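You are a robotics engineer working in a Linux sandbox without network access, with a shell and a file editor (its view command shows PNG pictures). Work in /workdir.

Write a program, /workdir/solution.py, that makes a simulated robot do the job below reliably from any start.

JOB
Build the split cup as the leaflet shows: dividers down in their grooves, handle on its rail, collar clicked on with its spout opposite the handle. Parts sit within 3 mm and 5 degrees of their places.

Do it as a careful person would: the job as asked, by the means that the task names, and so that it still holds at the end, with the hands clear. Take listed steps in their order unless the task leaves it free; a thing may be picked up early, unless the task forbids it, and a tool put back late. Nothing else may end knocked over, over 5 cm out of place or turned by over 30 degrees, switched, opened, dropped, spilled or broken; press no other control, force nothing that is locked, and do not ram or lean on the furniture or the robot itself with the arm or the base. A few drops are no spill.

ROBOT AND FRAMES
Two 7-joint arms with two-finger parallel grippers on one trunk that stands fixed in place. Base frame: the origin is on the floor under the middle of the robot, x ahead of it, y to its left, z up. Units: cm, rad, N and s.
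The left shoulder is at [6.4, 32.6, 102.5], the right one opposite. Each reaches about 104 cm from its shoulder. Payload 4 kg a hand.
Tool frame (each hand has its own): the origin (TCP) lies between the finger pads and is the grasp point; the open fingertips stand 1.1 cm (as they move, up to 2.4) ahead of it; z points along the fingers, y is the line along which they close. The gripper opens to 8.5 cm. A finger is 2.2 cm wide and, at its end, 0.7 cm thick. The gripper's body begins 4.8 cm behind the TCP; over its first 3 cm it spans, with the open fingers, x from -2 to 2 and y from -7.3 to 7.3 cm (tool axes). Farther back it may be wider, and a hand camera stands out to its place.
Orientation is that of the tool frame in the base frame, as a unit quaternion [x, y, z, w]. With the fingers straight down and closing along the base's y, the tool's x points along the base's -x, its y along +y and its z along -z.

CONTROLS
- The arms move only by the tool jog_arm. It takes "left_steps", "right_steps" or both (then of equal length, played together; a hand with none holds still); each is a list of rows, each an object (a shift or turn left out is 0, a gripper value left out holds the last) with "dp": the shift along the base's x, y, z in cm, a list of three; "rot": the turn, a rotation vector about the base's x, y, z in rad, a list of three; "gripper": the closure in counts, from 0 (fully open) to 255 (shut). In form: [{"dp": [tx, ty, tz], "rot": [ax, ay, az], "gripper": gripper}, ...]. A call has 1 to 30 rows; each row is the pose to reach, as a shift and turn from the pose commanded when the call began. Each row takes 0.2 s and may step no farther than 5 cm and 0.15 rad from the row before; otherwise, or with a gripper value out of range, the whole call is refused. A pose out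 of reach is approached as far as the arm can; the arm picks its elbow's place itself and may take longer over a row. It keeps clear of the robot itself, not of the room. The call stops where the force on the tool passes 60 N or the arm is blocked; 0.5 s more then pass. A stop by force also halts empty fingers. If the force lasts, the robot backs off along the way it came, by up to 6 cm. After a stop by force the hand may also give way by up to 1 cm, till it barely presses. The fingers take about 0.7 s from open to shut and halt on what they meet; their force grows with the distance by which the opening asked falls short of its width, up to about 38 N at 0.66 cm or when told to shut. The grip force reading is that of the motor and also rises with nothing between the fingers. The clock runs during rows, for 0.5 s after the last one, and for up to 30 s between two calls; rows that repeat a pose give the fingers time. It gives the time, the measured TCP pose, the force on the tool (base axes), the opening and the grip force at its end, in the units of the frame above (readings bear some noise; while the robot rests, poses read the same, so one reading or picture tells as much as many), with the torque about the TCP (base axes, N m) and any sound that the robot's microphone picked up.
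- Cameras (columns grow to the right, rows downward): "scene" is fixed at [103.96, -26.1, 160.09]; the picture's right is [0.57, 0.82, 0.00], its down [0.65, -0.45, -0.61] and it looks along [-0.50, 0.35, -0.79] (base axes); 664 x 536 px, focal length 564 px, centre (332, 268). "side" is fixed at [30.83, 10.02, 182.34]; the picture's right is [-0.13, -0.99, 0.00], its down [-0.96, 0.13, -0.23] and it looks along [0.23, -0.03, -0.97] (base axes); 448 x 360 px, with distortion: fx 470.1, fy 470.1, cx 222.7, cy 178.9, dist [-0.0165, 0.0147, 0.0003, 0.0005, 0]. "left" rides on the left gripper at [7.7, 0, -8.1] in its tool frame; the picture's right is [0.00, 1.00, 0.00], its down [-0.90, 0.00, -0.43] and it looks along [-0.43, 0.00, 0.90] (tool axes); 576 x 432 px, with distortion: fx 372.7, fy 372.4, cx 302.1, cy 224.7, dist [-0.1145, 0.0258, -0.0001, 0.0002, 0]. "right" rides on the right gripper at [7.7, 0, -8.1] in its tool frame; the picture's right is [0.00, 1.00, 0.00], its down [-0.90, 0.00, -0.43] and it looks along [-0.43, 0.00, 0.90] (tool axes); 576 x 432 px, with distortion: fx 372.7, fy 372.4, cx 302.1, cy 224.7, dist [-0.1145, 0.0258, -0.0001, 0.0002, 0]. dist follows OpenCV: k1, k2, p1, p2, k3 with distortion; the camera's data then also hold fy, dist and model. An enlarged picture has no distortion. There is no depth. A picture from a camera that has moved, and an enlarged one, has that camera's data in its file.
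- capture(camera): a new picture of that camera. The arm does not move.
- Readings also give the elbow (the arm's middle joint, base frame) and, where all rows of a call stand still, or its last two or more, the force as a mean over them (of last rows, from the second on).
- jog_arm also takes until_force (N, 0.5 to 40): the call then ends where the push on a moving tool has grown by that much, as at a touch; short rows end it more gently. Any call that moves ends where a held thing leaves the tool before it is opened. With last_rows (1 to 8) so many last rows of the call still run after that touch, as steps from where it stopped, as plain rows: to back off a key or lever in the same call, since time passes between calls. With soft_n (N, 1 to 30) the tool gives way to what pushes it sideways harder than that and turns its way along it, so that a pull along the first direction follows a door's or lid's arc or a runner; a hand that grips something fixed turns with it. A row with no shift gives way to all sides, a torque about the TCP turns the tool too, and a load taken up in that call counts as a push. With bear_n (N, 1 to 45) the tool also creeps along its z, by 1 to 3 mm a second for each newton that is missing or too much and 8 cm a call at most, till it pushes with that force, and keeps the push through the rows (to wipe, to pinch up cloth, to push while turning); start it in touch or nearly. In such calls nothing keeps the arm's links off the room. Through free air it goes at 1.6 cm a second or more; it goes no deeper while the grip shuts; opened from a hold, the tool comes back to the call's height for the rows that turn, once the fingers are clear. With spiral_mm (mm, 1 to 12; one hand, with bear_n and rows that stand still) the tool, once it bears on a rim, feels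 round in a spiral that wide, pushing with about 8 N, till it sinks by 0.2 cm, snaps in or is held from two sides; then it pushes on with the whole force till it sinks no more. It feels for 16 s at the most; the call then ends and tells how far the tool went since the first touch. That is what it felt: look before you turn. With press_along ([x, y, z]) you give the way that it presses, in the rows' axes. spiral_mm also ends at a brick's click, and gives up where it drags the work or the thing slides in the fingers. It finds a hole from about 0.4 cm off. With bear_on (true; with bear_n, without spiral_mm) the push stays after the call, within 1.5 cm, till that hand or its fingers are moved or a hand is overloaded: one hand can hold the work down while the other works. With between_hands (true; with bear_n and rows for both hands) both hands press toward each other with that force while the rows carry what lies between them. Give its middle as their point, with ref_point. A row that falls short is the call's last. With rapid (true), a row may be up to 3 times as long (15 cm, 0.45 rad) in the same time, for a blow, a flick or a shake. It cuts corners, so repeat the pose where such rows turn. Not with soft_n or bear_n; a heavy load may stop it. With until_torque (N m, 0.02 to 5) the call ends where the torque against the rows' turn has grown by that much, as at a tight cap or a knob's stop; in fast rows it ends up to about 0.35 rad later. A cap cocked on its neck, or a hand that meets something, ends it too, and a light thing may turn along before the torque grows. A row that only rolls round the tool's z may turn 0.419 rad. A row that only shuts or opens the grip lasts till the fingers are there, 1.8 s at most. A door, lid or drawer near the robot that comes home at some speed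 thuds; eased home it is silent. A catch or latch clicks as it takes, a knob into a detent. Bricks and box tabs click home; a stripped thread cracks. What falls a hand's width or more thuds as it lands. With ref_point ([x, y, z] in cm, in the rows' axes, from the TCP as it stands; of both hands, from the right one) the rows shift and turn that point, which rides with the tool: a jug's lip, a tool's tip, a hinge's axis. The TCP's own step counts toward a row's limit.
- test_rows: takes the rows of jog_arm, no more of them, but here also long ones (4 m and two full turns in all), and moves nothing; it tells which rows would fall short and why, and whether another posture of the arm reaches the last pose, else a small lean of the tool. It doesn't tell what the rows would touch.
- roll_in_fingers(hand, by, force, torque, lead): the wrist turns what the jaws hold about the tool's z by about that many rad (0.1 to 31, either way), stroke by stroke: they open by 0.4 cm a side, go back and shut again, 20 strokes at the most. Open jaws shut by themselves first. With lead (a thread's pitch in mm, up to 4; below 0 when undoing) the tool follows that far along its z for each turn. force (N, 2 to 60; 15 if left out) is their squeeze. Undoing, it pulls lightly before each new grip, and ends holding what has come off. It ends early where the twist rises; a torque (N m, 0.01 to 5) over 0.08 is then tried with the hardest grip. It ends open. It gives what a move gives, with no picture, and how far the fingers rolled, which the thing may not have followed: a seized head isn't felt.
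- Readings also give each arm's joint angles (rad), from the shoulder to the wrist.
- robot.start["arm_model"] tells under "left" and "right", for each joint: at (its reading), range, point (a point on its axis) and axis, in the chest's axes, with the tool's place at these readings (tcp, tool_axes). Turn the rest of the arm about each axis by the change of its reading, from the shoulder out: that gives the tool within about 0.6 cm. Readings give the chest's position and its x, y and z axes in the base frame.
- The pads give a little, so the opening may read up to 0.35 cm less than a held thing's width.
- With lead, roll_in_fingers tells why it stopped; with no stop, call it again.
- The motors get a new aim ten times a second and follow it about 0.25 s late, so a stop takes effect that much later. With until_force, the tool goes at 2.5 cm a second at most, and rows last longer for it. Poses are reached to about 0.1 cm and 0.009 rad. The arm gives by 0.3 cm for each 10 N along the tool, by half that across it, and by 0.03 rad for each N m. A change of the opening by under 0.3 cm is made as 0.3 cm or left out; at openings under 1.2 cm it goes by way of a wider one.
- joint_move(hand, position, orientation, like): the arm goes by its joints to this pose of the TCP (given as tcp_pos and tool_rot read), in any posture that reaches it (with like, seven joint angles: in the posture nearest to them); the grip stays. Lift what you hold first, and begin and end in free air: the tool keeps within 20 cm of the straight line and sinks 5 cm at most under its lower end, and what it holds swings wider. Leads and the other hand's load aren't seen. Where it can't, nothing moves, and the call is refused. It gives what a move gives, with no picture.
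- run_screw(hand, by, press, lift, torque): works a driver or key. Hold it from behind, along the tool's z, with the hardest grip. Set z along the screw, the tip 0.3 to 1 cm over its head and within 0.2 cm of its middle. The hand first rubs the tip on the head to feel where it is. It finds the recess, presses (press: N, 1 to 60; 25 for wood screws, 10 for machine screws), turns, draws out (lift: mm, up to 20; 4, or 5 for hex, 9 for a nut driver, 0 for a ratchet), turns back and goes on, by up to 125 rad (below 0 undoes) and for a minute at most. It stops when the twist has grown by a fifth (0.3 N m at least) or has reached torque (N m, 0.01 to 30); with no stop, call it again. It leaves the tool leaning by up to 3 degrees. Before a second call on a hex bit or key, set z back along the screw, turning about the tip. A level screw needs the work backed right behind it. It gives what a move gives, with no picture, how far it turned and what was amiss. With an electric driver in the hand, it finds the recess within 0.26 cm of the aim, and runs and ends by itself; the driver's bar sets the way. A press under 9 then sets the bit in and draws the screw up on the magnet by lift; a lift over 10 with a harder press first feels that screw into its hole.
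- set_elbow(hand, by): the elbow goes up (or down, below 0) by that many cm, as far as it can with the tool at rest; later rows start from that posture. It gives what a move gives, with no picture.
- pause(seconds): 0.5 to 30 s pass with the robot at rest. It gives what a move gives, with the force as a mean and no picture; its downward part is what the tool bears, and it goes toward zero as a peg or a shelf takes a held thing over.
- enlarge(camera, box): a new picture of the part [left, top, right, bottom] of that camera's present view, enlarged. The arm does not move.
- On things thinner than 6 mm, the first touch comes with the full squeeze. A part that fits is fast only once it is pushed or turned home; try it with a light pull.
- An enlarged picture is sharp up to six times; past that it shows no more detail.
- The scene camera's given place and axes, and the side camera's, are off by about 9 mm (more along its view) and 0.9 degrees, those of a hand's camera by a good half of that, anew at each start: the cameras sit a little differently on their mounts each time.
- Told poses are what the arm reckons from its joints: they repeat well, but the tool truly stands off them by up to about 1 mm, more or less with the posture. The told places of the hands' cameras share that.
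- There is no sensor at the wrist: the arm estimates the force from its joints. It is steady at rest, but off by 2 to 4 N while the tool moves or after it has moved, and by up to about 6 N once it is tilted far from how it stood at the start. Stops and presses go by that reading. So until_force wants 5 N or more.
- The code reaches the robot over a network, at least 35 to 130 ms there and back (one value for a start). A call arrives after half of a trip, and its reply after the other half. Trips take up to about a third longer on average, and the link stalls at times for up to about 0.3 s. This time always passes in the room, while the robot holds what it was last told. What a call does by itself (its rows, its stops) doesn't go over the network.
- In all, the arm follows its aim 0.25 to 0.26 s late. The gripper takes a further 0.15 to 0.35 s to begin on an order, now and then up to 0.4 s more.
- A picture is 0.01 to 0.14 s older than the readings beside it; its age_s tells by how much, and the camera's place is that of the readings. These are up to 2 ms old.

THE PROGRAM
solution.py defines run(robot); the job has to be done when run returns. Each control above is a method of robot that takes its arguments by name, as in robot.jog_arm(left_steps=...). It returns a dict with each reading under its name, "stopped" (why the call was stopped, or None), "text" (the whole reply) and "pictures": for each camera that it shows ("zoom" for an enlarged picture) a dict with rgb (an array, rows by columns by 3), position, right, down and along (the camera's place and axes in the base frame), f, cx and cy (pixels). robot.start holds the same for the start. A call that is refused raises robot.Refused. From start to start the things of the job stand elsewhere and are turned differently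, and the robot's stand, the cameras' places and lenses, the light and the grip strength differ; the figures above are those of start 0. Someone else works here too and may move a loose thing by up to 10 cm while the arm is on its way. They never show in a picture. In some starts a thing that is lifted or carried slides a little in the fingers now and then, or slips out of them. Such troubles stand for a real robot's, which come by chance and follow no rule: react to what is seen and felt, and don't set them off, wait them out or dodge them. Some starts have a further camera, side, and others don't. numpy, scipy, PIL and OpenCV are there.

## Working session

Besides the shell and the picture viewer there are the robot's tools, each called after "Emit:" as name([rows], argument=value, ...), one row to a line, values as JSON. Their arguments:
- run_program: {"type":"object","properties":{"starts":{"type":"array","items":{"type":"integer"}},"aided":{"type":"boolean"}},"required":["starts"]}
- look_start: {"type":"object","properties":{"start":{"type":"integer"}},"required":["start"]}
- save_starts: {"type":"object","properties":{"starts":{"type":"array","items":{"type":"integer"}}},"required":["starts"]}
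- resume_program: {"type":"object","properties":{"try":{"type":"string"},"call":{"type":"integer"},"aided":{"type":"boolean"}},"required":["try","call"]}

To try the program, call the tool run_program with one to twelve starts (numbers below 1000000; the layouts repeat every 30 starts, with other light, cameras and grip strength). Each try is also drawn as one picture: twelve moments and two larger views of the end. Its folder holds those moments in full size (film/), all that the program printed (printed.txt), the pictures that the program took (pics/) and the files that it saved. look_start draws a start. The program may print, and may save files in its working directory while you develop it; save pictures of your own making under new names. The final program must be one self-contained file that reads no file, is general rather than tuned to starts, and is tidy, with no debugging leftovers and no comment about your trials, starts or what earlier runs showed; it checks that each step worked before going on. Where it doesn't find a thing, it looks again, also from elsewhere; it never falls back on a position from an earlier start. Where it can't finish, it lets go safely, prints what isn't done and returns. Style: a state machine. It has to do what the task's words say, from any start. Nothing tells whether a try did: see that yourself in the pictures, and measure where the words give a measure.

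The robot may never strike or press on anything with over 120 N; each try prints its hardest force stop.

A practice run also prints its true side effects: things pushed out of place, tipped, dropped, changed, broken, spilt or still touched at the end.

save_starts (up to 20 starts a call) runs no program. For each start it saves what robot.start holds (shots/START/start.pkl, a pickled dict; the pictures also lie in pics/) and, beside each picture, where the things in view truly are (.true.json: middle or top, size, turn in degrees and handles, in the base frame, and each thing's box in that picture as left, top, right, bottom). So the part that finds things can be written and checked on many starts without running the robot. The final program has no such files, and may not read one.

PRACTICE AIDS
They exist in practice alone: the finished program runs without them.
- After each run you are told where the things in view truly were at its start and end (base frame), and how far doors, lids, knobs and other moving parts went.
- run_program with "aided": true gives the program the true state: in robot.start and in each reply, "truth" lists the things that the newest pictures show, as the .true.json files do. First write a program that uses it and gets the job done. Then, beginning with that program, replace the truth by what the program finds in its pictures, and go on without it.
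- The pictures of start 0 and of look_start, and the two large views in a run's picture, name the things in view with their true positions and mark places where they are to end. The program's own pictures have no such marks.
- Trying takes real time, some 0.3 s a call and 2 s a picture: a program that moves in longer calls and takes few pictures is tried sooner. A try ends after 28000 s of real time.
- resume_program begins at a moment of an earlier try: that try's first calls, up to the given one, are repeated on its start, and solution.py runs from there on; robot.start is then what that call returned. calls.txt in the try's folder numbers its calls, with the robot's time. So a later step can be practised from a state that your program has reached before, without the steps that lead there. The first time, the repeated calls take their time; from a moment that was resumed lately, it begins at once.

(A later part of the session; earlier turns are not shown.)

```bash
cd /workdir && cat src/f_arm.py src/g_things.py
```

```text
# ---------------------------------------------------------------- the arms

UPPER_ARM, FOREARM, WRIST_TO_TCP = 42.08, 31.44, 30.95
REACH, LEAST_BEND, MOST_BEND, MOST_ROLL = 72.8, 0.28, 1.95, 2.85
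OPEN, SHUT = 8.52, 0.0


class Setback(Exception):
    """A step did not work out; the state machine looks again and tries anew."""


class Link:
    """The robot and its latest readings."""

    def __init__(self, robot):
        self.robot = robot
        self.readings = robot.start
        self.snapped = False

    def call(self, control, **arguments):
        try:
            reply = getattr(self.robot, control)(**arguments)
        except self.robot.Refused as refusal:
            raise Setback(f"{control} was refused: {refusal}") from refusal
        if "t" in reply:
            self.readings = reply
        self.snapped |= any(line.startswith("heard") and ("snap" in line or "click" in line)
                            for line in reply["text"].splitlines())
        return reply


class Arm:
    def __init__(self, link, name):
        self.link, self.name = link, name
        start = link.robot.start
        self.side = 1 if name == "left" else -1
        self.shoulder = np.add(start["chest position"], start["arm_model"][name]["point"][1])
        self.mount = Mount()
        self.lens = start["pictures"][name]
        self.tool_to_camera = inverse(self.frame) @ View(self.lens, self.mount).told
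        self.aim = self.frame  # the pose last commanded
        self.load = self.in_hand = self.hold_gap = None

    def reading(self, key):
        return np.array(self.link.readings[f"{self.name}_{key}"], float)

    @property
    def frame(self):
        return pose(self.reading("tcp_pos"), Rotation.from_quat(self.reading("tool_rot")).as_rotvec())

    @property
    def gap(self):
        return float(self.reading("finger_gap"))

    def bearing(self, point):
        return heading_of(point - self.shoulder)

    def limbs(self, frame):
        """Elbow, at its highest, and wrist at a tool pose."""
        wrist = apply(frame, (0, 0, -WRIST_TO_TCP))
        stretch, line = np.linalg.norm(wrist - self.shoulder), unit(wrist - self.shoulder)
        along = min((UPPER_ARM ** 2 - FOREARM ** 2 + stretch ** 2) / (2 * stretch), UPPER_ARM - 0.01)
        across = unit(UP - line * line[2]) * math.sqrt(UPPER_ARM ** 2 - along ** 2)
        return self.shoulder + line * along + across, wrist

    def hand_at(self, frames, gap=None):
        """Spheres that cover the hand, and points on its load, at all these tool poses."""
        spheres = hand_spheres(self.gap if gap is None else gap)
        if self.load:
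            outline = apply(self.in_hand, self.load.outline)
            spheres = np.vstack([spheres, np.c_[outline, np.zeros(len(outline))]])
        return np.concatenate([np.c_[apply(frame, spheres[:, :3]), spheres[:, 3]] for frame in frames])

    def limb_spheres(self, elbow, wrist):
        points = np.vstack([np.linspace(self.shoulder, elbow, 7), np.linspace(elbow, wrist, 7)])
        return np.c_[points, np.full(len(points), 6.0)]

    def posture(self, frame):
        """Wrist's distance from the shoulder, its bend and its roll (0 in mid-range) at a pose."""
        elbow, wrist = self.limbs(frame)
        forearm = unit(wrist - elbow) @ frame[:3, :3]
        return np.linalg.norm(wrist - self.shoulder), math.acos(forearm[2]), -heading_of(forearm)

    def strain(self, frame):
        """0 for an easy pose, rising to 1 at the arm's limits and beyond 1 past them."""
        stretch, bend, roll = self.posture(frame)
        return max(0.0, 1 + (stretch - REACH) / 4, 1 + (28 - stretch) / 4,
                   1 + (LEAST_BEND - bend) / 0.25, 1 + (bend - MOST_BEND) / 0.25,
                   1 + (abs(roll) - MOST_ROLL) / 0.4)

    def within_reach(self, frame):
        """The pose, drawn level toward the shoulder as far as the arm needs."""
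        while self.posture(frame)[0] > REACH - 0.3:
            frame = pose(-0.5 * toward(self.bearing(apply(frame, (0, 0, -WRIST_TO_TCP))))) @ frame
        return frame

    def legs(self, waypoints, pace=4.0):
        """The poses of each leg of a route, the hand twisting the way round that the wrist allows."""
        legs, start, roll = [], self.aim, self.side * self.reading("joint angles")[6]
        roll += wrap(self.posture(start)[2] - roll)
        for target in waypoints:
            ways = []
            for turns in (0, 1, -1):
                poses = straight(start, target, pace, turns)
                rolls = np.unwrap([self.posture(frame)[2] for frame in [start] + poses])
                ways.append((poses, roll + rolls[-1] - rolls[0]))
            poses, roll = min(ways, key=lambda way: max(abs(way[1]), math.pi))
            legs.append(poses)
            start = target
        return legs

    def rows(self, poses):
        rows, last = [], np.zeros(3)
        for frame in poses:
            turn = rotvec(frame @ inverse(self.aim))
            last = min((turn + 2 * math.pi * k * unit(turn) for k in (0, -1, 1)),
                       key=lambda same: np.linalg.norm(same - last))
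            rows.append({"dp": (frame[:3, 3] - self.aim[:3, 3]).tolist(), "rot": last.tolist()})
        return {f"{self.name}_steps": rows}

    def can_follow(self, legs):
        """Whether all poses are in reach without the wrist passing through its straight posture."""
        bends = [self.posture(frame)[1] for frame in sum(legs, [self.aim])]
        if min(bends) < min(LEAST_BEND, bends[0], bends[-1]) - 0.05:
            return False
        poses = [frame for leg in legs for frame in leg[::-5][::-1]]
        return "every row is in reach" in self.link.call("test_rows", **self.rows(poses[-30:]))["text"]

    def follow(self, poses, **options):
        """Runs the poses as rows. Returns whether the arm was stopped on the way."""
        for first in range(0, len(poses), 20):
            chunk = poses[first:first + 20]
            reply = self.link.call("jog_arm", **self.rows(chunk), **options)
            distance, angle = apart(self.frame, chunk[-1])
            cut_short = reply["stopped"] or "out of reach" in reply["text"]
            adrift = not options and (distance > 0.17 or angle > 0.014)
            self.aim = self.frame if cut_short or adrift else chunk[-1]
            self.check_load()
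            if cut_short:
                return bool(reply["stopped"])
        return False

    def check_load(self):
        if self.load:
            self.load.frame = self.frame @ self.in_hand
            if self.gap < 0.4 * self.hold_gap:
                lost, self.load = self.load, None
                raise Setback(f"the {lost.name} has slipped out of the fingers")

    def go(self, poses):
        """Runs the poses through free air and makes sure that the tool is at the last one."""
        target = poses[-1]
        stopped = self.follow(poses)
        if not stopped and self.aim is not target and apart(self.frame, target)[0] < 1.5:
            stopped = self.follow(straight(self.aim, target, 1.0))
        distance, angle = apart(self.frame, target)
        if stopped or distance > 0.5 or angle > 0.04:
            raise Setback(f"the {self.name} arm did not get to {target[:3, 3].round()}")

    def move(self, target, pace=4.0):
        self.go(straight(self.aim, target, pace))

    def feel(self, target, force, pace=0.5):
        """Moves until the push has grown by `force`. Returns whether it met something."""
        return self.follow(straight(self.aim, target, pace), until_force=force)

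    def raise_elbow(self):
        sag = self.limbs(self.frame)[0][2] - self.reading("elbow")[2]
        if sag > 3:
            self.link.call("set_elbow", hand=self.name, by=float(sag))

    def unfold(self):
        position, orientation = [40, 24 * self.side, 110], [0, 1, 0, 0]
        self.link.call("joint_move", hand=self.name, position=position, orientation=orientation,
                       like=[0.2 * self.side, 0.3, -0.2, 1.4, 0.1, 1.45, 2.6])
        self.aim = tool_down(position, 0)

    def grip(self, gap):
        counts = round(np.interp(gap, (0, 0.56, 1.85, 5.24, OPEN), (255, 240, 200, 100, 0)))
        self.link.call("jog_arm", **{f"{self.name}_steps": [{"gripper": counts}] * 3})

    def box_round(self, points):
        """The part of the camera's view, in its pixels, that holds these points."""
        local = apply(inverse(self.frame @ self.tool_to_camera @ self.mount.error), points)
        flat = np.clip(local[:, :2] / np.maximum(local[:, 2:], 1.0), -1, 1)
        squared = (flat ** 2).sum(1, keepdims=True)
        k1, k2 = self.lens.get("dist", (0, 0))[:2]
        pixels = self.lens["f"] * flat * (1 + k1 * squared + k2 * squared ** 2)
        pixels += (self.lens["cx"], self.lens["cy"])
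        full = np.array(self.lens["rgb"].shape[1::-1], float)
        low, high = np.clip(pixels.min(0), 0, full), np.clip(pixels.max(0), 0, full)
        size = full * np.clip(((high - low) / full).max(), 1 / 6, 1)
        corner = np.clip((low + high - size) / 2, 0, full - size)
        return [int(v) for v in (*corner, *(corner + size))]

    def picture(self, points=None):
        """An enlarged picture of these points, or of the whole view."""
        height, width = self.lens["rgb"].shape[:2]
        box = [0, 0, width, height] if points is None else self.box_round(points)
        return self.link.call("enlarge", camera=self.name, box=box)["pictures"]["zoom"]


# ---------------------------------------------------------------- the things of the job

@dataclass
class Grasp:
    """A tool pose in a thing's frame; `held` is that pose once the fingers have squared it."""

    frame: np.ndarray
    held: np.ndarray
    width: float
    opening: float
    cost: float


def grasps_at(point, closing, approach, width, opening, depth, pitches, leans=(0,), cost=0.0):
    """Grasps whose fingertips go `depth` past the point, pitched about the closing line."""
    result = []
    for flip, pitch, lean in itertools.product((1, -1), pitches, leans):
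        y, z = flip * np.array(closing, float), np.array(approach, float)
        pad = pose(point, rotvec(np.c_[np.cross(y, z), y, z]))
        tool = spin(y=rad(pitch)) @ shift(z=depth - fingertip(width))
        result.append(Grasp(pad @ spin(x=rad(lean)) @ tool, pad @ tool, width, opening,
                            cost + (pitch / 20) ** 2 + (lean / 4) ** 2))
    return result


@dataclass(eq=False)
class Thing:
    name: str
    tint: str
    shape: Shape
    grasps: list
    seat: np.ndarray = None  # its place in the cup's frame; the cup's own is on the table
    entry: float = 0.0  # how far above its seat it first meets the cup
    standoff: float = 0.0  # how far it keeps off the cup's wall on the way there
    twins: tuple = (np.eye(4),)  # the turns that leave it looking the same
    lies: tuple = (np.eye(4),)  # the ways in which it can rest, standing first
    frame: np.ndarray = None  # where it was last seen
    seated: bool = False

    def __post_init__(self):
        corners = self.shape.corners()
        self.model = [Edges(self.shape)]
        self.middle = (corners.min(0) + corners.max(0)) / 2
        self.box = np.array(list(itertools.product(*zip(corners.min(0), corners.max(0)))))
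        self.outline = self.shape.points[::max(1, len(self.shape.points) // 60)]

    @property
    def centre(self):
        return apply(self.frame, self.middle)

    def resting(self, turned, z):
        """The pose, turned like this, that is centred on the origin and rests at height z."""
        x, y, _ = apply(turned, self.middle)
        return shift(-x, -y, z - apply(turned, self.shape.corners())[:, 2].min()) @ turned

    def turn_between(self, a, b):
        return min(np.linalg.norm(rotvec(inverse(a) @ b @ twin)) for twin in self.twins)


def make_cup():
    grasps = []
    for angle in (90, 75, 105, -90, -75, -105):
        out = toward(rad(angle))
        grasps += grasps_at(out * (CUP_INNER + CUP_OUTER) / 2 + UP * (CUP_HEIGHT - 1), out, -UP, 0.4, 1.5, 1.3,
                            (0, 12, -12, 24, -24), cost=abs(abs(angle) - 90) / 30)
    return Thing("cup", "white", cup_shape(), grasps)


def make_divider(colour, side):
    top = UP * DIVIDER_HEIGHT
    grasps = grasps_at(top - UP * 0.9, (0, 1, 0), -UP, 2 * DIVIDER_HALF, 2.0, 0.9,
                       (0, 10, -10, 20, -20, 28, -28), (0, 3, -3))
    return Thing(f"{colour} divider", colour, divider_shape(colour), grasps,
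                 seat=shift(y=side * GROOVES[colour], z=CUP_FLOOR), entry=CUP_HEIGHT - CUP_FLOOR,
                 twins=(np.eye(4), spin(z=math.pi)), lies=(np.eye(4), spin(x=math.pi / 2)))


def make_handle():
    grasps = grasps_at((2.3, 0, 3.9), (0, 1, 0), -UP, 1.6, 3.4, 1.3,
                       (0, 10, -10, 20, -20, 30, -30), (0, 5, -5, 10, -10))
    grasps += grasps_at((1.65, 0, 3.8), (1, 0, 0), -UP, 4.2, 6.0, 1.0, (0, 15, -15, 30, -30), cost=1)
    for side, slant in itertools.product((1, -1), (25, 35, 45, 55, 65)):
        approach = np.array([0, -side * math.sin(rad(slant)), -math.cos(rad(slant))])
        grasps += grasps_at((1.65, 0, 3.0) - approach * 0.9, (1, 0, 0), approach, 4.2, 5.6, 0.6, (0,),
                            cost=2 + abs(slant - 45) / 20)
    over = shift(z=HANDLE_HEIGHT) @ spin(x=math.pi)
    return Thing("handle", "purple", handle_shape(), grasps, seat=shift(RAIL_X, 0, RAIL_FOOT),
                 entry=RAIL_TOP - RAIL_FOOT, standoff=0.3, twins=(np.eye(4), over),
                 lies=(np.eye(4), spin(x=math.pi / 2)))


def make_collar():
    grasps = []
    for angle in (180, 160, 200, 140, 220, 120, 240, 60, 300):
        out = toward(rad(angle))
        for pitch in (0, 10, -10, 20, -20):
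            point = out * (COLLAR_INNER + COLLAR_OUTER) / 2 + UP * (2.2 + 1.1 * math.sin(rad(abs(pitch))))
            grasps += grasps_at(point, out, -UP, 0.45, 1.7, 0.5, (pitch,), cost=abs(angle - 180) / 60)
    return Thing("collar", "grey", collar_shape(), grasps, entry=COLLAR_SKIRT,
                 seat=shift(z=CUP_HEIGHT - COLLAR_SKIRT) @ spin(z=math.pi))


def collar_presses(angle):
    """Poses of the shut hand, leaning outward, with its tips on the collar's wall at this angle."""
    touch = toward(angle) * COLLAR_OUTER + UP * COLLAR_HEIGHT
    return [(tool_down(touch, angle + math.pi, rad(lean)) @ spin(z=rad(twist)) @ shift(z=-fingertip(SHUT)),
             ((lean - 18) / 10) ** 2 + (twist / 40) ** 2)
            for lean in (13, 18, 24) for twist in (0, 20, -20, 40, -40)]
```

```bash
cd /workdir && cat src/h_bench.py
```

```text
# ---------------------------------------------------------------- the bench: what stands where

BOARD_THICKNESS, LEAFLET_HEIGHT = 0.9, 29.0
TABLE_HEIGHTS = range(68, 85)
SEATED_SPREAD = (0.1, 0.1, 0.1, 1e-4, 1e-4, 1e-4)
SIGHT = np.array([-math.sin(rad(21)), 0.0, math.cos(rad(21))])


class Bench:
    """The table and all on it, and moves and viewpoints that keep clear of them."""

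    def __init__(self, link):
        self.link = link
        self.arms = [Arm(link, "left"), Arm(link, "right")]
        self.cup, self.handle, self.collar = make_cup(), make_handle(), make_collar()
        self.dividers = [make_divider(colour, side) for colour in GROOVES for side in (1, -1)]
        self.parts = self.dividers + [self.handle, self.collar]
        self.table = max(TABLE_HEIGHTS)
        self.edge = self.leaflet = self.grid = self.wood = None

    def other(self, arm):
        return self.arms[arm is self.arms[0]]

    def bodies(self, but=()):
        things = [t for t in [self.cup] + self.parts if t.frame is not None and t not in but]
        return [(thing.shape, thing.frame) for thing in things]

    def set_cup(self, frame):
        self.cup.frame = frame
        for part in self.parts:
            if part.seated:
                part.frame = frame @ part.seat

    def cup_model(self, *groups):
        """These groups of the cup's edges, each for itself, and the parts that sit on it."""
        return ([Edges(self.cup.shape, (group,)) for group in groups]
                + [Edges(part.shape, None, part.seat) for part in self.parts if part.seated])

    def fit_cup(self, views, guess, groups, spread, spans, **options):
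        """Fits the cup, with the parts that sit on it, and keeps the result as its pose."""
        self.set_cup(guess)
        self.block(views, self.bodies())
        frame, agreement = fit(self.cup_model(*groups), views, guess, spread, spans, **options)
        self.set_cup(frame)
        self.block(views, self.bodies())
        return frame, agreement

    def shows_seated(self, views, part):
        """Whether the pictures show the part in its place on the cup."""
        seat = self.cup.frame @ part.seat
        frame, agreement = fit(part.model, views, seat, SEATED_SPREAD, (0.3, 0.15, 0.1))
        note("check", part.name, round(agreement, 2), mdesc(inverse(seat) @ frame), off(part, frame))
        return agreement > 0.5 and apart(seat, frame)[0] < 0.25

    def floor(self, points):
        """The height of the table, or of a board on it, under each point."""
        if self.wood is None:
            return self.table + BOARD_THICKNESS
        cells = np.round((points[:, :2] - self.grid.low) / self.grid.cell).astype(int)
        cells = np.clip(cells, 0, self.grid.size - 1)
        return self.table + BOARD_THICKNESS * self.wood[cells[:, 0], cells[:, 1]]

    def room(self, points, but=()):
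        """How far each point is from the leaflet, what lies behind it, and all things."""
        room = np.full(len(points), np.inf)
        if self.leaflet:
            normal, offset = self.leaflet
            room = np.maximum(points @ normal + offset, points[:, 2] - self.table - LEAFLET_HEIGHT)
        for shape, frame in self.bodies(but):
            local = apply(inverse(frame), points)
            near = np.linalg.norm(local, axis=1) < 24
            if near.any():
                room[near] = np.minimum(room[near], shape.distance(local[near]))
        return room

    def clearance(self, arm, frames, gap=None, but=()):
        """The least room between the hand and its load, at these poses, and all that stands here."""
        spheres = arm.hand_at(frames, gap)
        points = spheres[:, :3]
        room = np.minimum(self.room(points, (arm.load, *but)), points[:, 2] - self.floor(points))
        return (room - spheres[:, 3]).min()

    def separation(self, arm, frames):
        """The least room between the arms at these poses: at either hand, and from limb to limb."""
        other = self.other(arm)
        hand = arm.hand_at(frames)
        limbs = np.concatenate([arm.limb_spheres(*arm.limbs(frame)) for frame in frames])
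        their_hand = other.hand_at([other.frame])
        their_limbs = other.limb_spheres(other.reading("elbow"), other.limbs(other.frame)[1])
        return (min(room_between(hand, their_hand), room_between(hand, their_limbs),
                    room_between(limbs, their_hand)), room_between(limbs, their_limbs))

    def raised(self, arm, frame, height):
        """The pose, lifted to at least this height over the table and kept within reach."""
        return arm.within_reach(shift(z=max(0, self.table + height - frame[2, 3])) @ frame)

    def routes(self, arm, target):
        """Lists of waypoints that may lead to the target, the most direct first."""
        ends = (arm.aim, target)
        yield [target]
        for height in (20, 26, 32):
            high = [self.raised(arm, frame, height) for frame in ends]
            yield [*high, target]
            upright = [arm.within_reach(tool_down(frame[:3, 3], heading_of(-frame[:3, 0]))) for frame in high]
            yield [high[0], *upright, high[1], target]
        for drawn in (0.8, 0.6):
            between = (arm.aim[:3, 3] + target[:3, 3]) / 2
            between = arm.shoulder + (between - arm.shoulder) * drawn
            between[2] = self.table + 30
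            turns = [tool_down(between, heading_of(-frame[:3, 0])) for frame in ends]
            yield [self.raised(arm, arm.aim, 26), *turns, self.raised(arm, target, 26), target]

    def find_way(self, arm, target):
        """The legs of the first route that is clear and in reach, or None."""
        def margins(frames):
            return np.array([self.clearance(arm, frames), self.separation(arm, frames)[0]])

        if max(apart(arm.aim, target)) < 0.01:
            return []
        needed = np.minimum(margins([arm.frame]) - 0.2, np.clip(margins([target]) - 0.2, (-0.2, 0.5), (2, 3)))
        for route in self.routes(arm, target):
            if (margins(sum(arm.legs(route, pace=1.5), [])) > needed).all() and arm.can_follow(arm.legs(route)):
                return arm.legs(route)
        return None

    def travel(self, arm, target):
        arm.raise_elbow()
        legs = self.find_way(arm, target)
        if legs is None and not arm.load and self.is_parked(self.other(arm)):
            note("untangle", arm.name, arm.reading("joint angles"))
            self.lift_clear(arm, 32)
            if self.clearance(arm, [arm.frame]) > 10:
                arm.unfold()
                legs = self.find_way(arm, target)
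        if legs is None:
            raise Setback(f"no clear way for the {arm.name} arm to {target[:3, 3].round()}")
        for leg in legs:
            arm.go(leg)

    def lift_clear(self, arm, height):
        """Takes the hand straight up out of the work, to this height over the table."""
        if arm.aim[2, 3] < self.table + height:
            arm.follow(straight(arm.aim, self.raised(arm, arm.aim, height), 1.5))

    def lift_both(self, height):
        """Moves both hands up, or down, together. Returns whether they were stopped."""
        targets = [shift(z=height) @ arm.aim for arm in self.arms]
        left, right = (arm.rows([target]) for arm, target in zip(self.arms, targets))
        stopped = self.link.call("jog_arm", **left, **right, until_force=30)["stopped"]
        for arm, target in zip(self.arms, targets):
            arm.aim = arm.frame if stopped else target
        return bool(stopped)

    def parking(self, arm):
        """Where the arm waits, out at its side; with a load it stays over the table."""
        if arm.load:
            return tool_down((self.edge + 5, 34 * arm.side, self.table + 26), rad(60) * arm.side)
        return tool_down((36, 46 * arm.side, 108), rad(70) * arm.side)

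    def is_parked(self, arm):
        return apart(arm.aim, self.parking(arm))[0] < 1

    def park(self, arm):
        if not self.is_parked(arm):
            self.lift_clear(arm, 24 if arm.load else 17)
            self.travel(arm, self.parking(arm))

    def make_way(self, arm):
        """Parks the other arm; if this one bars its way out, this one goes first."""
        other = self.other(arm)
        if not self.is_parked(other) and self.find_way(other, self.parking(other)) is None:
            with contextlib.suppress(Setback):
                self.park(arm)
        self.park(other)

    def withdraw(self):
        """Parks both arms, the one that is deeper in the work last."""
        deeper = min(self.arms, key=lambda arm: self.clearance(arm, [arm.frame]))
        self.make_way(deeper)
        self.park(deeper)

    def viewpoint(self, arm, points, heading, pitch, distance, but=()):
        """The clear tool pose, nearest to the wish, from which the camera sees the points."""
        other, middle = self.other(arm), points.mean(0)
        bodies = self.bodies(but) + [(hand_shape(other.gap), other.frame)]
        wishes = itertools.product(range(-180, 180, 15), range(-40, 41, 10), (0, 4, 8, 14, -4))
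        for turn, tip, farther in sorted(
                wishes, key=lambda w: (w[0] / 35) ** 2 + (w[1] / 18) ** 2 + (w[2] / 7) ** 2):
            frame = tool_down((0, 0, 0), heading + rad(turn), np.clip(pitch + rad(tip), -0.7, 0.9))
            eye = middle - frame[:3, :3] @ SIGHT * (distance + farther)
            frame[:3, 3] = eye - frame[:3, :3] @ arm.tool_to_camera[:3, 3]
            if (arm.strain(frame) < 0.8 and self.clearance(arm, [frame]) > 2.5
                    and min(self.separation(arm, [frame])) > 3.5 and in_sight(eye, points, bodies).mean() > 0.7):
                return frame
        raise Setback(f"the {arm.name} camera has no view of {middle.round()}")

    def view(self, arm, points=None):
        """A picture from where the arm is, of these points or of all in its sight."""
        hands = [(hand_shape(a.gap), a.frame) for a in (arm, self.other(arm))]
        return View(arm.picture(points), arm.mount, hands + self.bodies())

    def block(self, views, bodies):
        """Tells the views which bodies, besides the hands, may hide things."""
        for view in views:
            view.blockers = view.blockers[:2] + bodies

    def look(self, arm, thing, heading, pitch, distance, margin=1.5):
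        """Takes the camera to a view of the thing and returns its picture."""
        points = apply(thing.frame, thing.outline)
        whole = [thing] + [part for part in self.parts if part.seated and thing is self.cup]
        self.travel(arm, self.viewpoint(arm, points, heading, pitch, distance, but=whole))
        return self.view(arm, surround(points, margin))

    def level_spots(self, radius, but=(), on_wood=False):
        """Points with this much level top round them, and how far each is from other things."""
        spots = []
        for area, z in ((~self.wood, 0), (self.wood, BOARD_THICKNESS))[:1 + on_wood]:
            inner = ndimage.distance_transform_edt(np.pad(area, 1))[1:-1, 1:-1] * self.grid.cell
            keep = (inner > radius)[::2, ::2]
            spots.append(np.c_[self.grid.x[::2, ::2][keep], self.grid.y[::2, ::2][keep],
                               np.full(keep.sum(), self.table + z)])
        spots = np.vstack(spots)
        return spots, self.room(spots + UP * 2, but)


def room_between(a, b):
    """The least gap between two sets of spheres."""
    return (cdist(a[:, :3], b[:, :3]) - a[:, 3:] - b[:, 3]).min()


def surround(points, margin):
    return np.concatenate([points + margin * step for step in np.r_[np.eye(3), -np.eye(3)]])
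```

```bash
cd /workdir && sed -n 1,270p src/i_job.py
```

```text
# ---------------------------------------------------------------- the job

SURVEY_POSES = ((45, 0, 114, 0), (56, 14, 112, 0), (50, 30, 114, 15))  # x, y outward, z, heading
CUP_VIEWS = ((30, 25, 34), (70, 5, 28), (115, 15, 25), (170, -25, 22), (220, 0, 23),
             (270, 10, 21), (315, 28, 28))  # heading from the bearing, pitch, distance
PART_VIEWS = ((28, 27), (60, 2), (125, 10), (-35, 15))  # heading from the part's face, pitch
RAIL_HEADING = rad(-115)
BACK_OFF, ABOVE, HOVER = 4.0, 3.0, 0.5
TOUCH = 7.0
PRESS_STEP, PRESS_DEPTH = 0.2, 3.0
HELD_SPREAD = (0.6, 0.05, 0.6, 0.015, 0.2, 0.015)
SLID = (0.5, 0.5, 0.08, 1e-4, 1e-4, 1e-4)
NUDGED = (0.15, 0.15, 0.08, 1e-4, 1e-4, 0.02)
LOOSE = (0.2, 0.2, 0.2, 0.02, 0.02, 0.02)
FIXED = (0.01, 0.01, 0.01, 1e-4, 1e-4, 1e-4)
MOST_SETBACKS = 5


@dataclass
class Plan:
    """Which arm takes a thing by which grasp, and to which pose."""

    arm: Arm
    grasp: Grasp
    goal: np.ndarray
    cost: float
    twin: np.ndarray = None  # how the thing is turned in its seat; None if it is only set down


class Job:
    """The state machine: each state is a method that returns the next one."""

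    def __init__(self, robot):
        self.link = Link(robot)
        self.bench = Bench(self.link)
        self.cup = self.bench.cup
        self.overview = []
        self.calibrated = []
        self.thing = self.plan = self.taken_from = None
        self.views = []
        self.surveys = 0

    def run(self):
        state, setbacks = self.unfold, 0
        while state:
            note("STATE", state.__name__, self.thing and self.thing.name, "t", self.link.readings["t"])
            try:
                state = state()
            except Setback as setback:
                setbacks += 1
                print(f"setback in {state.__name__}: {setback}")
                state = self.recover if setbacks < MOST_SETBACKS else self.give_up

    # ---- getting to know the bench

    def unfold(self):
        for arm in self.bench.arms:
            arm.unfold()
        return self.survey

    def survey(self):
        """Takes wide pictures from high up and finds the leaflet, the cup and the parts."""
        bench, views = self.bench, []
        aside = np.array([2, -3, 1]) * (self.surveys % 3)
        self.surveys += 1
        for arm in [arm for arm in bench.arms if not arm.load]:
            bench.make_way(arm)
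            arm.grip(OPEN)
            for *place, heading in SURVEY_POSES:
                place = (place + aside) * (1, arm.side, 1)
                bench.travel(arm, tool_down(place, rad(heading) * arm.side, rad(13)))
                views.append(bench.view(arm))
        bench.leaflet = bench.leaflet or find_leaflet(
            [(a, b) for a, b in itertools.pairwise(views) if a.mount is b.mount])
        if bench.leaflet is None:
            raise Setback("the leaflet was not found")
        bench.set_cup(self.find_cup(views))
        bench.table = self.cup.frame[2, 3]
        self.overview = views if len(views) > len(SURVEY_POSES) else []
        if self.overview:
            self.map_bench()
        return self.measure_cup

    def find_cup(self, views):
        """Roughly where the cup stands, told by its rim or by the collar that covers it."""
        bench, collar = self.bench, self.bench.collar
        if self.thing is collar and not any(arm.load for arm in bench.arms):
            score, frame = search(collar.shape, collar.tint, [shift(z=bench.table) @ collar.seat], views, bench.grid)[0]
            collar.seated = score > 0.5
            note("collar on cup", score, desc(frame), off(collar, frame))
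            if collar.seated:
                return frame @ inverse(collar.seat)
        tables = np.array([bench.table] if self.calibrated else TABLE_HEIGHTS)
        grid = Grid((35, -50), (self.leaflet_foot(tables.mean()), 50), 0.2)
        score, rim = find_rim(views, grid, tables + CUP_HEIGHT)
        note("rim", score, rim)
        if score < 0.2:
            raise Setback("the cup was not found")
        turn = 0 if self.cup.frame is None else heading_of(self.cup.frame[:3, 0])
        return pose(rim - UP * CUP_HEIGHT, (0, 0, turn))

    def leaflet_foot(self, z):
        normal, offset = self.bench.leaflet
        return -(offset + normal[2] * z) / normal[0]

    def map_bench(self):
        """Finds the table's edge, the boards and, roughly, the loose parts in the overview."""
        bench, views = self.bench, self.overview
        foot = self.leaflet_foot(bench.table)
        bench.edge = find_table_edge(views, Grid((foot - 35, -25), (foot - 12, 35), 0.4), bench.table)
        grid = bench.grid = Grid((bench.edge, -60), (foot, 60), 0.5)
        masks = [tint_mask(view, "wood").astype(np.float32) for view in views]
        wood = grid.blend(views, masks, bench.table + BOARD_THICKNESS, doubt=0.1) > 0.35
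        bench.wood = fill_boards(wood)
        for tint in dict.fromkeys(part.tint for part in bench.parts):
            loose = [part for part in bench.parts if part.tint == tint and not part.seated]
            allowed, frames = np.hypot(grid.x - self.cup.frame[0, 3], grid.y - self.cup.frame[1, 3]) > 5, []
            for part in loose:
                rests = [part.resting(way, bench.table + 0.6) for way in part.lies]
                score, frame = search(part.shape, tint, rests, views, grid, allowed)[0]
                x, y, _ = apply(frame, part.middle)
                allowed = allowed & (np.hypot(grid.x - x, grid.y - y) > 5)
                frames += [frame] * (score > 0.42)
                note("coarse", part.name, round(score, 2), desc(frame), off(part, frame))
            for part, frame in itertools.zip_longest(loose, sorted(frames, key=lambda f: f[0, 3])):
                part.frame = frame
        note("table", bench.table, "edge", bench.edge, "foot", foot)

    def measure_cup(self):
        """Measures the cup from close by and, the first time for a hand, how its camera sits."""
        bench, cup = self.bench, self.cup
        arm = min((arm for arm in bench.arms if not arm.load),
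                  key=lambda a: (cup.seated and a in self.calibrated, np.linalg.norm(cup.centre - a.shoulder)))
        mount = None if arm in self.calibrated else arm.mount
        bench.make_way(arm)
        views, frame = [], cup.frame
        rim = [Edges(bench.collar.shape, (RING,), bench.collar.seat) if bench.collar.seated
               else Edges(cup.shape, (RIM,))]
        for heading, pitch, distance in CUP_VIEWS if mount else CUP_VIEWS[:3]:
            heading = arm.bearing(cup.centre) + arm.side * rad(heading)
            views.append(bench.look(arm, cup, heading, rad(pitch), distance))
            bench.block(views, [])
            if mount:
                centre_on_rim(views[-1], frame)
            frame, _ = fit(rim, views, frame, UNTURNED, (0.6, 0.4, 0.2), mount=mount)
            agreement = fit(rim, views[-1:], frame, SLID, (0.2, 0.1))[1]
            note("view", round(agreement, 2), desc(frame), mdesc(arm.mount.error))
            if agreement < 0.5:
                if mount:
                    mount.error = np.eye(4)
                raise Setback("the cup is not where it was")
            bench.set_cup(frame)
        bench.block(views, [(cup.shape, frame)])
        turned = best_turn(bench.cup_model(RIBS, RAIL), frame, views)
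        turned, _ = best_fit([bench.fit_cup(views, turned @ spin(z=turn), (RIM, RIBS), UPRIGHT, (0.15,))
                              for turn in (0, 0.05, -0.05)])
        frame, agreement = bench.fit_cup(views, turned, (RIM, RIBS), UPRIGHT, (0.15, 0.1), mount=mount)
        note("mount", arm.name, mdesc(arm.mount.error), round(agreement, 2), desc(frame), off(cup, frame))
        bench.table = frame[2, 3]
        self.calibrated += [arm] * bool(mount)
        if cup.seated and not any(part.seated for part in bench.parts):
            cup.seated = apart(frame, cup.seat)[0] < 3
        if self.overview:
            if self.thing in bench.parts:
                self.settle(self.thing, views)
            self.map_bench()
            self.overview = []
        return self.choose

    def settle(self, part, views):
        """Tells from the pictures whether the part sits in its place."""
        part.seated = self.bench.shows_seated(views, part)
        self.bench.set_cup(self.cup.frame)

    # ---- deciding what comes next

    def choose(self):
        bench = self.bench
        if any(arm.load for arm in bench.arms):
            return self.set_down if self.plan.twin is None else self.align
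        if not self.cup.seated:
            self.thing = self.cup
            return self.plan_cup
        if len(self.calibrated) < 2:
            return self.measure_cup
        self.thing = next((part for part in bench.parts if not part.seated), bench.collar)
        if not self.thing.seated:
            return self.locate
        return self.finish if self.link.snapped else self.press

    def plan_cup(self):
        """Picks a bare spot that both arms reach well, with the rail toward the robot."""
        bench = self.bench
        spots, room = bench.level_spots(6.5, but=(self.cup,))
        if len(spots) == 0:
            raise Setback("there is no free spot for the cup")
        reach = np.max([np.linalg.norm(spots - arm.shoulder, axis=1) for arm in bench.arms], 0)
        self.cup.seat = pose(spots[np.argmin(reach + 2 * np.maximum(0, 12 - room))], (0, 0, RAIL_HEADING))
        self.plan = self.best_plan(self.cup, self.calibrated, [(self.cup.seat, None)], rise=1.5)
        if self.plan is None:
            raise Setback("the cup is out of reach")
        self.views = []
        return self.pick

    def locate(self):
        """Measures the part from close by and plans how to take it."""
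        bench, part = self.bench, self.thing
        if part.frame is None:
            raise Setback(f"the {part.name} was not found")
        arm = min(bench.arms, key=lambda a: np.linalg.norm(part.centre - a.shoulder))
        bench.make_way(arm)
        bearing, self.views = arm.bearing(part.centre), []
        face = wrap(2 * (heading_of(part.frame[:3, 1]) - bearing)) / 2
        for turn, pitch in PART_VIEWS:
            heading = bearing + np.clip(face, -0.4, 0.4) + arm.side * rad(turn)
            self.views = self.views[-1:] + [bench.look(arm, part, heading, rad(pitch), 26, margin=3)]
            if len(self.views) == 2 and self.measure_loose(part):
                break
        else:
            raise Setback(f"the {part.name} is not where it was")
        seats = [(self.cup.frame @ part.seat @ twin, twin) for twin in part.twins]
        self.plan = (self.best_plan(part, bench.arms, seats, part.entry + ABOVE)
                     or self.plan_restaging(part, seats))
        return self.pick

    def measure_loose(self, part):
        """Fits the part to the latest close views. Returns whether they show it."""
        bench, views, centre = self.bench, self.views, part.centre
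        rests = [part.resting(way, bench.table + z) for way in part.lies for z in (0, 0.45, 0.9)]
        guesses = []
        for _, frame in search(part.shape, part.tint, rests, views, Grid(centre - 3, centre + 3, 0.2)):
            if len(guesses) < 10 and all(part.turn_between(frame, g) > rad(30) for g in guesses):
                guesses.append(frame)
        if part is bench.collar:
            ring, _ = fit([Edges(part.shape, (RING,))], views, guesses[0], TILTED, (1.0, 0.7, 0.4, 0.2))
            guesses = [best_turn([Edges(part.shape, (SPOUT,))], ring, views, blur=2.5)]
        fits = []
        for guess in guesses:
            fits.append(fit(part.model, views, guess, FREE, (0.6, 0.4, 0.2, 0.1)))
            if fits[-1][1] > 0.8:
                break
        frame, agreement = best_fit(fits)
        note("loose", part.name, [round(f[1], 2) for f in fits], desc(frame), off(part, frame))
        if agreement > 0.6:
            part.frame = max((frame @ twin for twin in part.twins), key=lambda twin: twin[2, 2])
        return agreement > 0.6

    def effort(self, arm, thing, frames, opening):
        """How awkward these tool poses are; infinite if one is out of reach or not clear."""
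        strain = max(arm.strain(frame) for frame in frames)
        if strain > 1:
            return math.inf
        room = self.bench.clearance(arm, frames, opening, but=(thing,))
        return 4 * strain ** 2 + max(0, 0.6 - room) if room > 0.05 else math.inf

    def lift_height(self, thing, frame):
        """How far the thing has to rise to come free of a slot or the cup."""
        if thing is self.cup:
            return 1.5
        local = apply(inverse(self.cup.frame) @ frame, thing.outline)
        on_cup = np.hypot(local[:, 0], local[:, 1]).min() < RAIL_X
        return max(2.9, on_cup * (CUP_HEIGHT + 1 - local[:, 2].min()))

    def best_plan(self, thing, arms, goals, rise, source=None):
        """The easiest way to take the thing from the source to one of the (pose, twin) goals."""
        source = thing.frame if source is None else source
        lift, plans = shift(z=self.lift_height(thing, source)), []
        for arm, grasp in itertools.product(arms, thing.grasps):
            take = source @ grasp.frame
            ends = [(goal, twin, [goal @ grasp.held, shift(z=rise) @ goal @ grasp.held])
```

```bash
cd /workdir && sed -n 270,520p src/i_job.py; cat dev/tail.py; cat dev/build.sh
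```

```text
            ends = [(goal, twin, [goal @ grasp.held, shift(z=rise) @ goal @ grasp.held])
                    for goal, twin in goals]
            ends = [end for end in ends if end[2][0][2, 2] < -0.3 and max(map(arm.strain, end[2])) <= 1]
            if take[2, 2] > -0.3 or not ends:
                continue
            cost = grasp.cost + self.effort(
                arm, thing, [take, take @ shift(z=-BACK_OFF), lift @ take], grasp.opening)
            if cost < min([plan.cost for plan in plans], default=math.inf):
                plans += [Plan(arm, grasp, goal, cost + self.effort(arm, thing, poses, grasp.width), twin)
                          for goal, twin, poses in ends]
        plan = min(plans, key=lambda plan: plan.cost, default=None)
        return plan if plan and plan.cost < math.inf else None

    def plan_restaging(self, part, seats):
        """A plan to stand the part on a free spot from which it can be taken to its seat."""
        bench = self.bench
        spots, room = bench.level_spots(np.ptp(part.box[:, 0]) / 2 + 2, but=(part,), on_wood=True)
        reach = np.max([np.linalg.norm(spots - arm.shoulder, axis=1) for arm in bench.arms], 0)
        worth = reach + 0.5 * np.linalg.norm(spots - part.centre, axis=1) + 3 * np.maximum(0, 11 - room)
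        for x, y, z in spots[np.argsort(worth)][:60:12]:
            goals = [shift(x, y) @ part.resting(spin(z=rad(turn)), z) for turn in range(0, 360, 30)]
            goals = [(goal, None) for goal in goals
                     if self.best_plan(part, bench.arms, seats, part.entry + ABOVE, goal)]
            frames = [part.frame @ twin for twin in part.twins]
            plans = [(self.best_plan(part, bench.arms, goals, ABOVE, frame), frame) for frame in frames]
            plans = [(plan, frame) for plan, frame in plans if plan]
            if plans:
                plan, part.frame = min(plans, key=lambda entry: entry[0].cost)
                return plan
        raise Setback(f"the {part.name} cannot be taken as it lies")

    # ---- moving a thing

    def pick(self):
        bench, thing, arm, grasp = self.bench, self.thing, self.plan.arm, self.plan.grasp
        note("plan", arm.name, round(self.plan.cost, 2), "grasp", mdesc(grasp.frame), "goal", desc(self.plan.goal))
        bench.make_way(arm)
        arm.grip(grasp.opening)
        bench.travel(arm, thing.frame @ grasp.frame @ shift(z=-BACK_OFF))
        view = bench.view(arm, surround(apply(thing.frame, thing.outline), 1.0))
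        model = bench.cup_model(RIM, RIBS) if thing is self.cup else thing.model
        for earlier in self.views:
            earlier.looseness = 3.0
        frame, _ = fit(model, self.views + [view], thing.frame, NUDGED if thing is self.cup else LOOSE, (0.4, 0.2, 0.1))
        agreement = fit(model, [view], frame, FIXED, (0.15,))[1]
        note("before grasp", round(agreement, 2), mdesc(inverse(thing.frame) @ frame), off(thing, frame))
        if agreement < 0.4:
            raise Setback(f"the {thing.name} has been moved")
        thing.frame, take = frame, frame @ grasp.frame
        arm.move(take @ shift(z=-BACK_OFF))
        if arm.feel(take, TOUCH):
            raise Setback(f"the fingers met something on their way to the {thing.name}")
        arm.grip(SHUT)
        note("gripped", arm.gap, arm.reading("gripper_force"), arm.reading("wrist_force"))
        if not 0.5 * grasp.width < arm.gap < grasp.width + 0.6:
            arm.grip(grasp.opening)
            raise Setback(f"the fingers did not close on the {thing.name}")
        arm.load, arm.in_hand, arm.hold_gap = thing, inverse(grasp.held), arm.gap
        self.taken_from = frame
        arm.move(shift(z=self.lift_height(thing, frame)) @ arm.aim, pace=0.7)
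        note("lifted", arm.gap, arm.reading("wrist_force"))
        return self.set_down if self.plan.twin is None else self.align

    def set_down(self):
        bench, thing, arm = self.bench, self.thing, self.plan.arm
        target = self.plan.goal @ inverse(arm.in_hand)
        bench.make_way(arm)
        bench.travel(arm, shift(z=1.5 if thing is self.cup else ABOVE) @ target)
        met = arm.feel(shift(z=-0.4) @ target, TOUCH - 1, pace=0.25)
        note("set down", met, mdesc(inverse(self.plan.goal) @ thing.frame), arm.gap)
        self.release(arm, self.plan.grasp.opening)
        thing.frame = self.plan.goal
        if thing is self.cup:
            self.cup.seated = True
        return self.choose

    def release(self, arm, opening):
        arm.load = None
        arm.grip(opening)
        arm.move(arm.within_reach(arm.aim @ shift(z=-BACK_OFF)), pace=1.5)

    def sight_cup(self, arm, part):
        """Measures the cup anew with both cameras; returns their pictures of it and the part."""
        bench, cup = self.bench, self.cup
        points = np.vstack([apply(cup.frame, cup.shape.points[cup.shape.groups == OUTER_RIM]),
                            apply(part.frame, part.outline)])
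        views = [bench.view(a, surround(points, 0.8)) for a in (arm, bench.other(arm))]
        views[1].looseness = 3.0
        before, groups = cup.frame, (RIM, RIBS, RAIL)
        slid, _ = fit(bench.cup_model(RIM), views, before, SLID, (0.9, 0.5))
        guess, _ = best_fit([bench.fit_cup(views, guess, groups, NUDGED, (0.25, 0.15)) for guess in (before, slid)])
        frame, agreement = bench.fit_cup(views, guess, groups, NUDGED, (0.15, 0.1), register=True)
        note("cup", round(agreement, 2), mdesc(inverse(before) @ frame), off(cup, frame))
        if agreement < 0.4:
            bench.set_cup(before)
            raise Setback("the cup has been moved")
        return views

    def over_seat(self, height):
        """The pose of the part in work this far above its seat."""
        return self.cup.frame @ shift(z=height) @ self.thing.seat @ self.plan.twin

    def align(self):
        """Holds the part just over its seat while the other hand's camera watches from the side."""
        bench, part, arm = self.bench, self.thing, self.plan.arm
        bench.make_way(arm)
        bench.travel(arm, self.over_seat(part.entry + ABOVE) @ inverse(arm.in_hand))
        self.watch(bench.other(arm), part)
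        self.measure_held(arm, part)
        aside = pose(self.cup.frame[:3, 0] * part.standoff)
        arm.move(aside @ self.over_seat(part.entry + ABOVE) @ inverse(arm.in_hand))
        if arm.feel(aside @ self.over_seat(part.entry + HOVER) @ inverse(arm.in_hand), TOUCH):
            raise Setback(f"the {part.name} met something above its seat")
        for _ in range(4):
            self.measure_held(arm, part)
            hover = self.over_seat(part.entry + HOVER)
            distance, angle = apart(hover, part.frame)
            arm.move(hover @ inverse(arm.in_hand), pace=0.5)
            if distance < 0.2 and angle < 0.03:
                return self.insert
        raise Setback(f"the {part.name} does not come to rest over its seat")

    def measure_held(self, arm, part):
        views, pivot = self.sight_cup(arm, part), inverse(arm.in_hand)
        for turn, spans in ((0, (0.4,)), (0, (1.5, 0.8, 0.4)), (15, (1.5, 0.8, 0.4)), (-15, (1.5, 0.8, 0.4))):
            guess = arm.frame @ spin(y=rad(turn)) @ arm.in_hand
            frame, agreement = fit(part.model, views, guess, HELD_SPREAD, spans + (0.2, 0.1), pivot)
            note("held", round(agreement, 2), "moved", mdesc(inverse(part.frame) @ frame), "to seat", mdesc(inverse(self.over_seat(0)) @ frame), off(part, frame))
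            if agreement > 0.6:
                part.frame, arm.in_hand = frame, inverse(arm.frame) @ frame
                return
        raise Setback(f"the {part.name} is not seen in the fingers")

    def watch(self, arm, part):
        bench, cup = self.bench, self.cup
        entry = cup.frame @ shift(z=part.entry) @ part.seat
        points = apply(entry, part.outline[part.outline[:, 2] < 3])
        across = min((heading_of(k * cup.frame[:3, 1]) for k in (1, -1)), key=abs)
        heading = (across + arm.bearing(cup.centre)) / 2
        arm.grip(OPEN)
        bench.travel(arm, bench.viewpoint(arm, points, heading, rad(32), 27, but=(cup, *bench.parts)))

    def insert(self):
        part, arm = self.thing, self.plan.arm

        def lower(height, force, pace):
            met = arm.feel(self.over_seat(height) @ inverse(arm.in_hand), force, pace)
            note("lower", height, met, mdesc(inverse(self.over_seat(0)) @ part.frame), arm.reading("wrist_force"), arm.reading("wrist_torque"))
            return part.frame[2, 3] - self.over_seat(0)[2, 3]

        if part is self.bench.collar:
            self.link.snapped = False
            if lower(-0.1, TOUCH, 0.15) > 0.6:
                raise Setback("the collar did not go over the rim")
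            part.seated = True
        else:
            if lower(part.entry - 1.3, TOUCH, 0.15) > part.entry - 0.9:
                raise Setback(f"the {part.name} did not enter")
            if all(lower(-0.3, force, 0.4) > 0.2 for force in (10, 15)):
                raise Setback(f"the {part.name} did not go all the way down")
        self.release(arm, self.plan.grasp.width + 1.0)
        return self.check

    def check(self):
        """Makes sure that the part sits in its place, and takes the watching arm away."""
        part, arm = self.thing, self.plan.arm
        self.settle(part, self.sight_cup(arm, part))
        if not part.seated:
            raise Setback(f"the {part.name} is not seen in its place")
        self.bench.make_way(arm)
        return self.choose

    def plan_press(self):
        """A pose in the collar's frame for each hand, at opposite points of its wall."""
        bench, collar, plans = self.bench, self.bench.collar, []
        for angle in (45, 60, 90, 120, 135, 225, 240, 270, 300, 315):
            choices = []
            for arm, side in zip(bench.arms, (0, 180)):
                choices.append(min(
                    ((touch, cost + self.effort(
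                        arm, collar, [shift(z=z) @ collar.frame @ touch for z in (0, ABOVE)], SHUT))
                     for touch, cost in collar_presses(rad(angle + side))), key=lambda choice: choice[1]))
            touches, costs = zip(*choices)
            leftward = apply(collar.frame, toward(rad(angle)))[1] - collar.frame[1, 3]
            plans.append((touches, sum(costs) + 10 * (1 - leftward)))
        touches, cost = min(plans, key=lambda plan: plan[1])
        note("press plan", [round(p[1], 1) for p in plans], [mdesc(t) for t in touches])
        if cost == math.inf:
            raise Setback("the collar cannot be reached to press it home")
        return touches

    def press(self):
        """Presses the collar with both hands, at opposite sides, until it clicks."""
        bench, collar = self.bench, self.bench.collar
        touches = self.plan_press()
        bench.withdraw()
        for arm, touch in zip(bench.arms, touches):
            arm.grip(SHUT)
            bench.travel(arm, shift(z=ABOVE) @ collar.frame @ touch)
        self.sight_cup(self.plan.arm, collar)
        for arm, touch in zip(bench.arms, touches):
            arm.move(shift(z=HOVER) @ collar.frame @ touch, pace=1.0)
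        for _ in range(round(PRESS_DEPTH / PRESS_STEP)):
            stopped = bench.lift_both(-PRESS_STEP)
            note("   press", [(mdesc(inverse(collar.frame @ t) @ a.frame), a.gap, a.reading("wrist_force")) for a, t in zip(bench.arms, touches)])
            if stopped or self.link.snapped:
                break
        for _ in range(3):
            bench.lift_both(min(4, (collar.frame @ touches[0])[2, 3] + ABOVE - bench.arms[0].aim[2, 3]))
        if not self.link.snapped:
            raise Setback("the collar did not click")
        return self.check

    # ---- ends

    def let_go(self):
        """Lowers what a hand holds until it rests, and opens."""
        for arm in self.bench.arms:
            if arm.load:
                arm.feel(shift(z=self.bench.table - arm.aim[2, 3]) @ arm.aim, TOUCH, pace=0.25)
                self.release(arm, self.plan.grasp.opening)

    def recover(self):
        """Takes the hands out of the work, to look at everything again."""
        if self.thing is self.cup:
            self.let_go()
        self.bench.withdraw()
        return self.survey

    def finish(self):
        self.bench.withdraw()
        print("the split cup is built")

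    def put_back(self):
        if any(arm.load for arm in self.bench.arms):
            self.plan.goal = self.taken_from
            self.set_down()

    def give_up(self):
        """Puts down what is in hand, takes the arms away and tells what is left to do."""
        for step in (self.bench.withdraw, self.put_back, self.let_go, self.bench.withdraw):
            with contextlib.suppress(Setback):
                step()
        undone = [f"{part.name} not in place" for part in self.bench.parts if not part.seated]
        undone += ["collar not clicked on"] * (not self.link.snapped)
        print("not done:", ", ".join(undone) or "the arms are not parked")


def run(robot):
    Job(robot).run()


# ======================= development only =======================
import pickle as _pickle, time as _time, traceback as _tb
np.set_printoptions(suppress=True, precision=2, linewidth=170)
def desc(T): return f"{T[:3,3].round(2)} yaw {math.degrees(heading_of(T[:3,0])):.1f} tilt {math.degrees(angle_between(T[:3,2],UP)):.1f}"
def mdesc(T): return f"t {T[:3,3].round(2)} r {np.degrees(rotvec(T)).round(2)}"
class _Rec:
    def __init__(s, robot):
        s.r = robot; s.Refused = robot.Refused; s.start = robot.start; s.log = []; s.n = 0; s.truth = {}; s.pics = 0
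        s.see(robot.start)
    def see(s, r):
        for t in r.get('truth') or []:
            s.truth.setdefault(t['name'], [])
        for n in {t['name'] for t in r.get('truth') or []}: s.truth[n] = [t for t in r['truth'] if t['name'] == n]
    def __getattr__(s, name):
        def f(**kw):
            s.n += 1
            try: r = getattr(s.r, name)(**kw)
            except s.r.Refused as e:
                s.log.append((name, kw, str(e))); raise
            s.see(r)
            s.log.append((name, kw, {**r, 'pictures': {k: {a: b for a, b in v.items() if a != 'rgb'} for k, v in r.get('pictures', {}).items()}}))
            odd = [l for l in r['text'].split('\n') if not l.startswith(('left_', 'right_', 'chest', 't:', 'taken')) and 'joints allow' not in l and 'times; it has' not in l and 'every row is in' not in l and 'changed by as much as was asked' not in l]
            if odd: note('   !', name, [o[:150] for o in odd])
            return r
        return f
_REC = None
_LINES = []
_ECHO = False
_print = print
def print(*a):
    if not _ECHO: _LINES.append('>> ' + ' '.join(map(str, a)))
    _print(*a)
def note(*a):
    _LINES.append(' '.join(map(str, (f'[{_REC.n}]' if _REC else '', *a))).replace('np.float64', ''))
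    if _ECHO: print(_LINES[-1])
def off(thing, frame):
    name = {'cup': 'white split cup', 'teal divider': 'wide teal divider', 'pink divider': 'narrow pink divider', 'handle': 'purple cup handle', 'collar': 'grey spout collar'}[thing.name]
    T = _REC.truth.get(name) if _REC else None
    if not T: return ''
    c = apply(frame, thing.middle); t = min(T, key=lambda t: np.linalg.norm(c - t['centre']))
    dy = (math.degrees(heading_of(frame[:3, 0])) - t.get('yaw', 0) + (0 if thing.name == 'collar' else 180)) % 360 - 180
    if 'div' in thing.name: dy = (dy + 90) % 180 - 90
    return f"<off {(c - t['centre']).round(2)} {dy:.1f} true tilt {t.get('tilt')}>"
_run = run
def run(robot):
    global _REC, _ECHO
    _ECHO = type(robot).__name__ == 'Replay'
    _REC = _Rec(robot); t = _time.process_time()
    try: _run(_REC)
    finally:
        print('cpu', round(_time.process_time() - t))
        if not _ECHO:
            _pickle.dump((robot.start, _REC.log), open('rec.pkl', 'wb')); open('notes.txt', 'w').write('\n'.join(_LINES) + '\n')
#!/bin/bash
# dev/build.sh [extra files]: development build with recorder
cd /workdir; cat src/[a-z]_*.py "$@" dev/tail.py > solution.py; python3 -m py_compile solution.py && rm -rf __pycache__
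```

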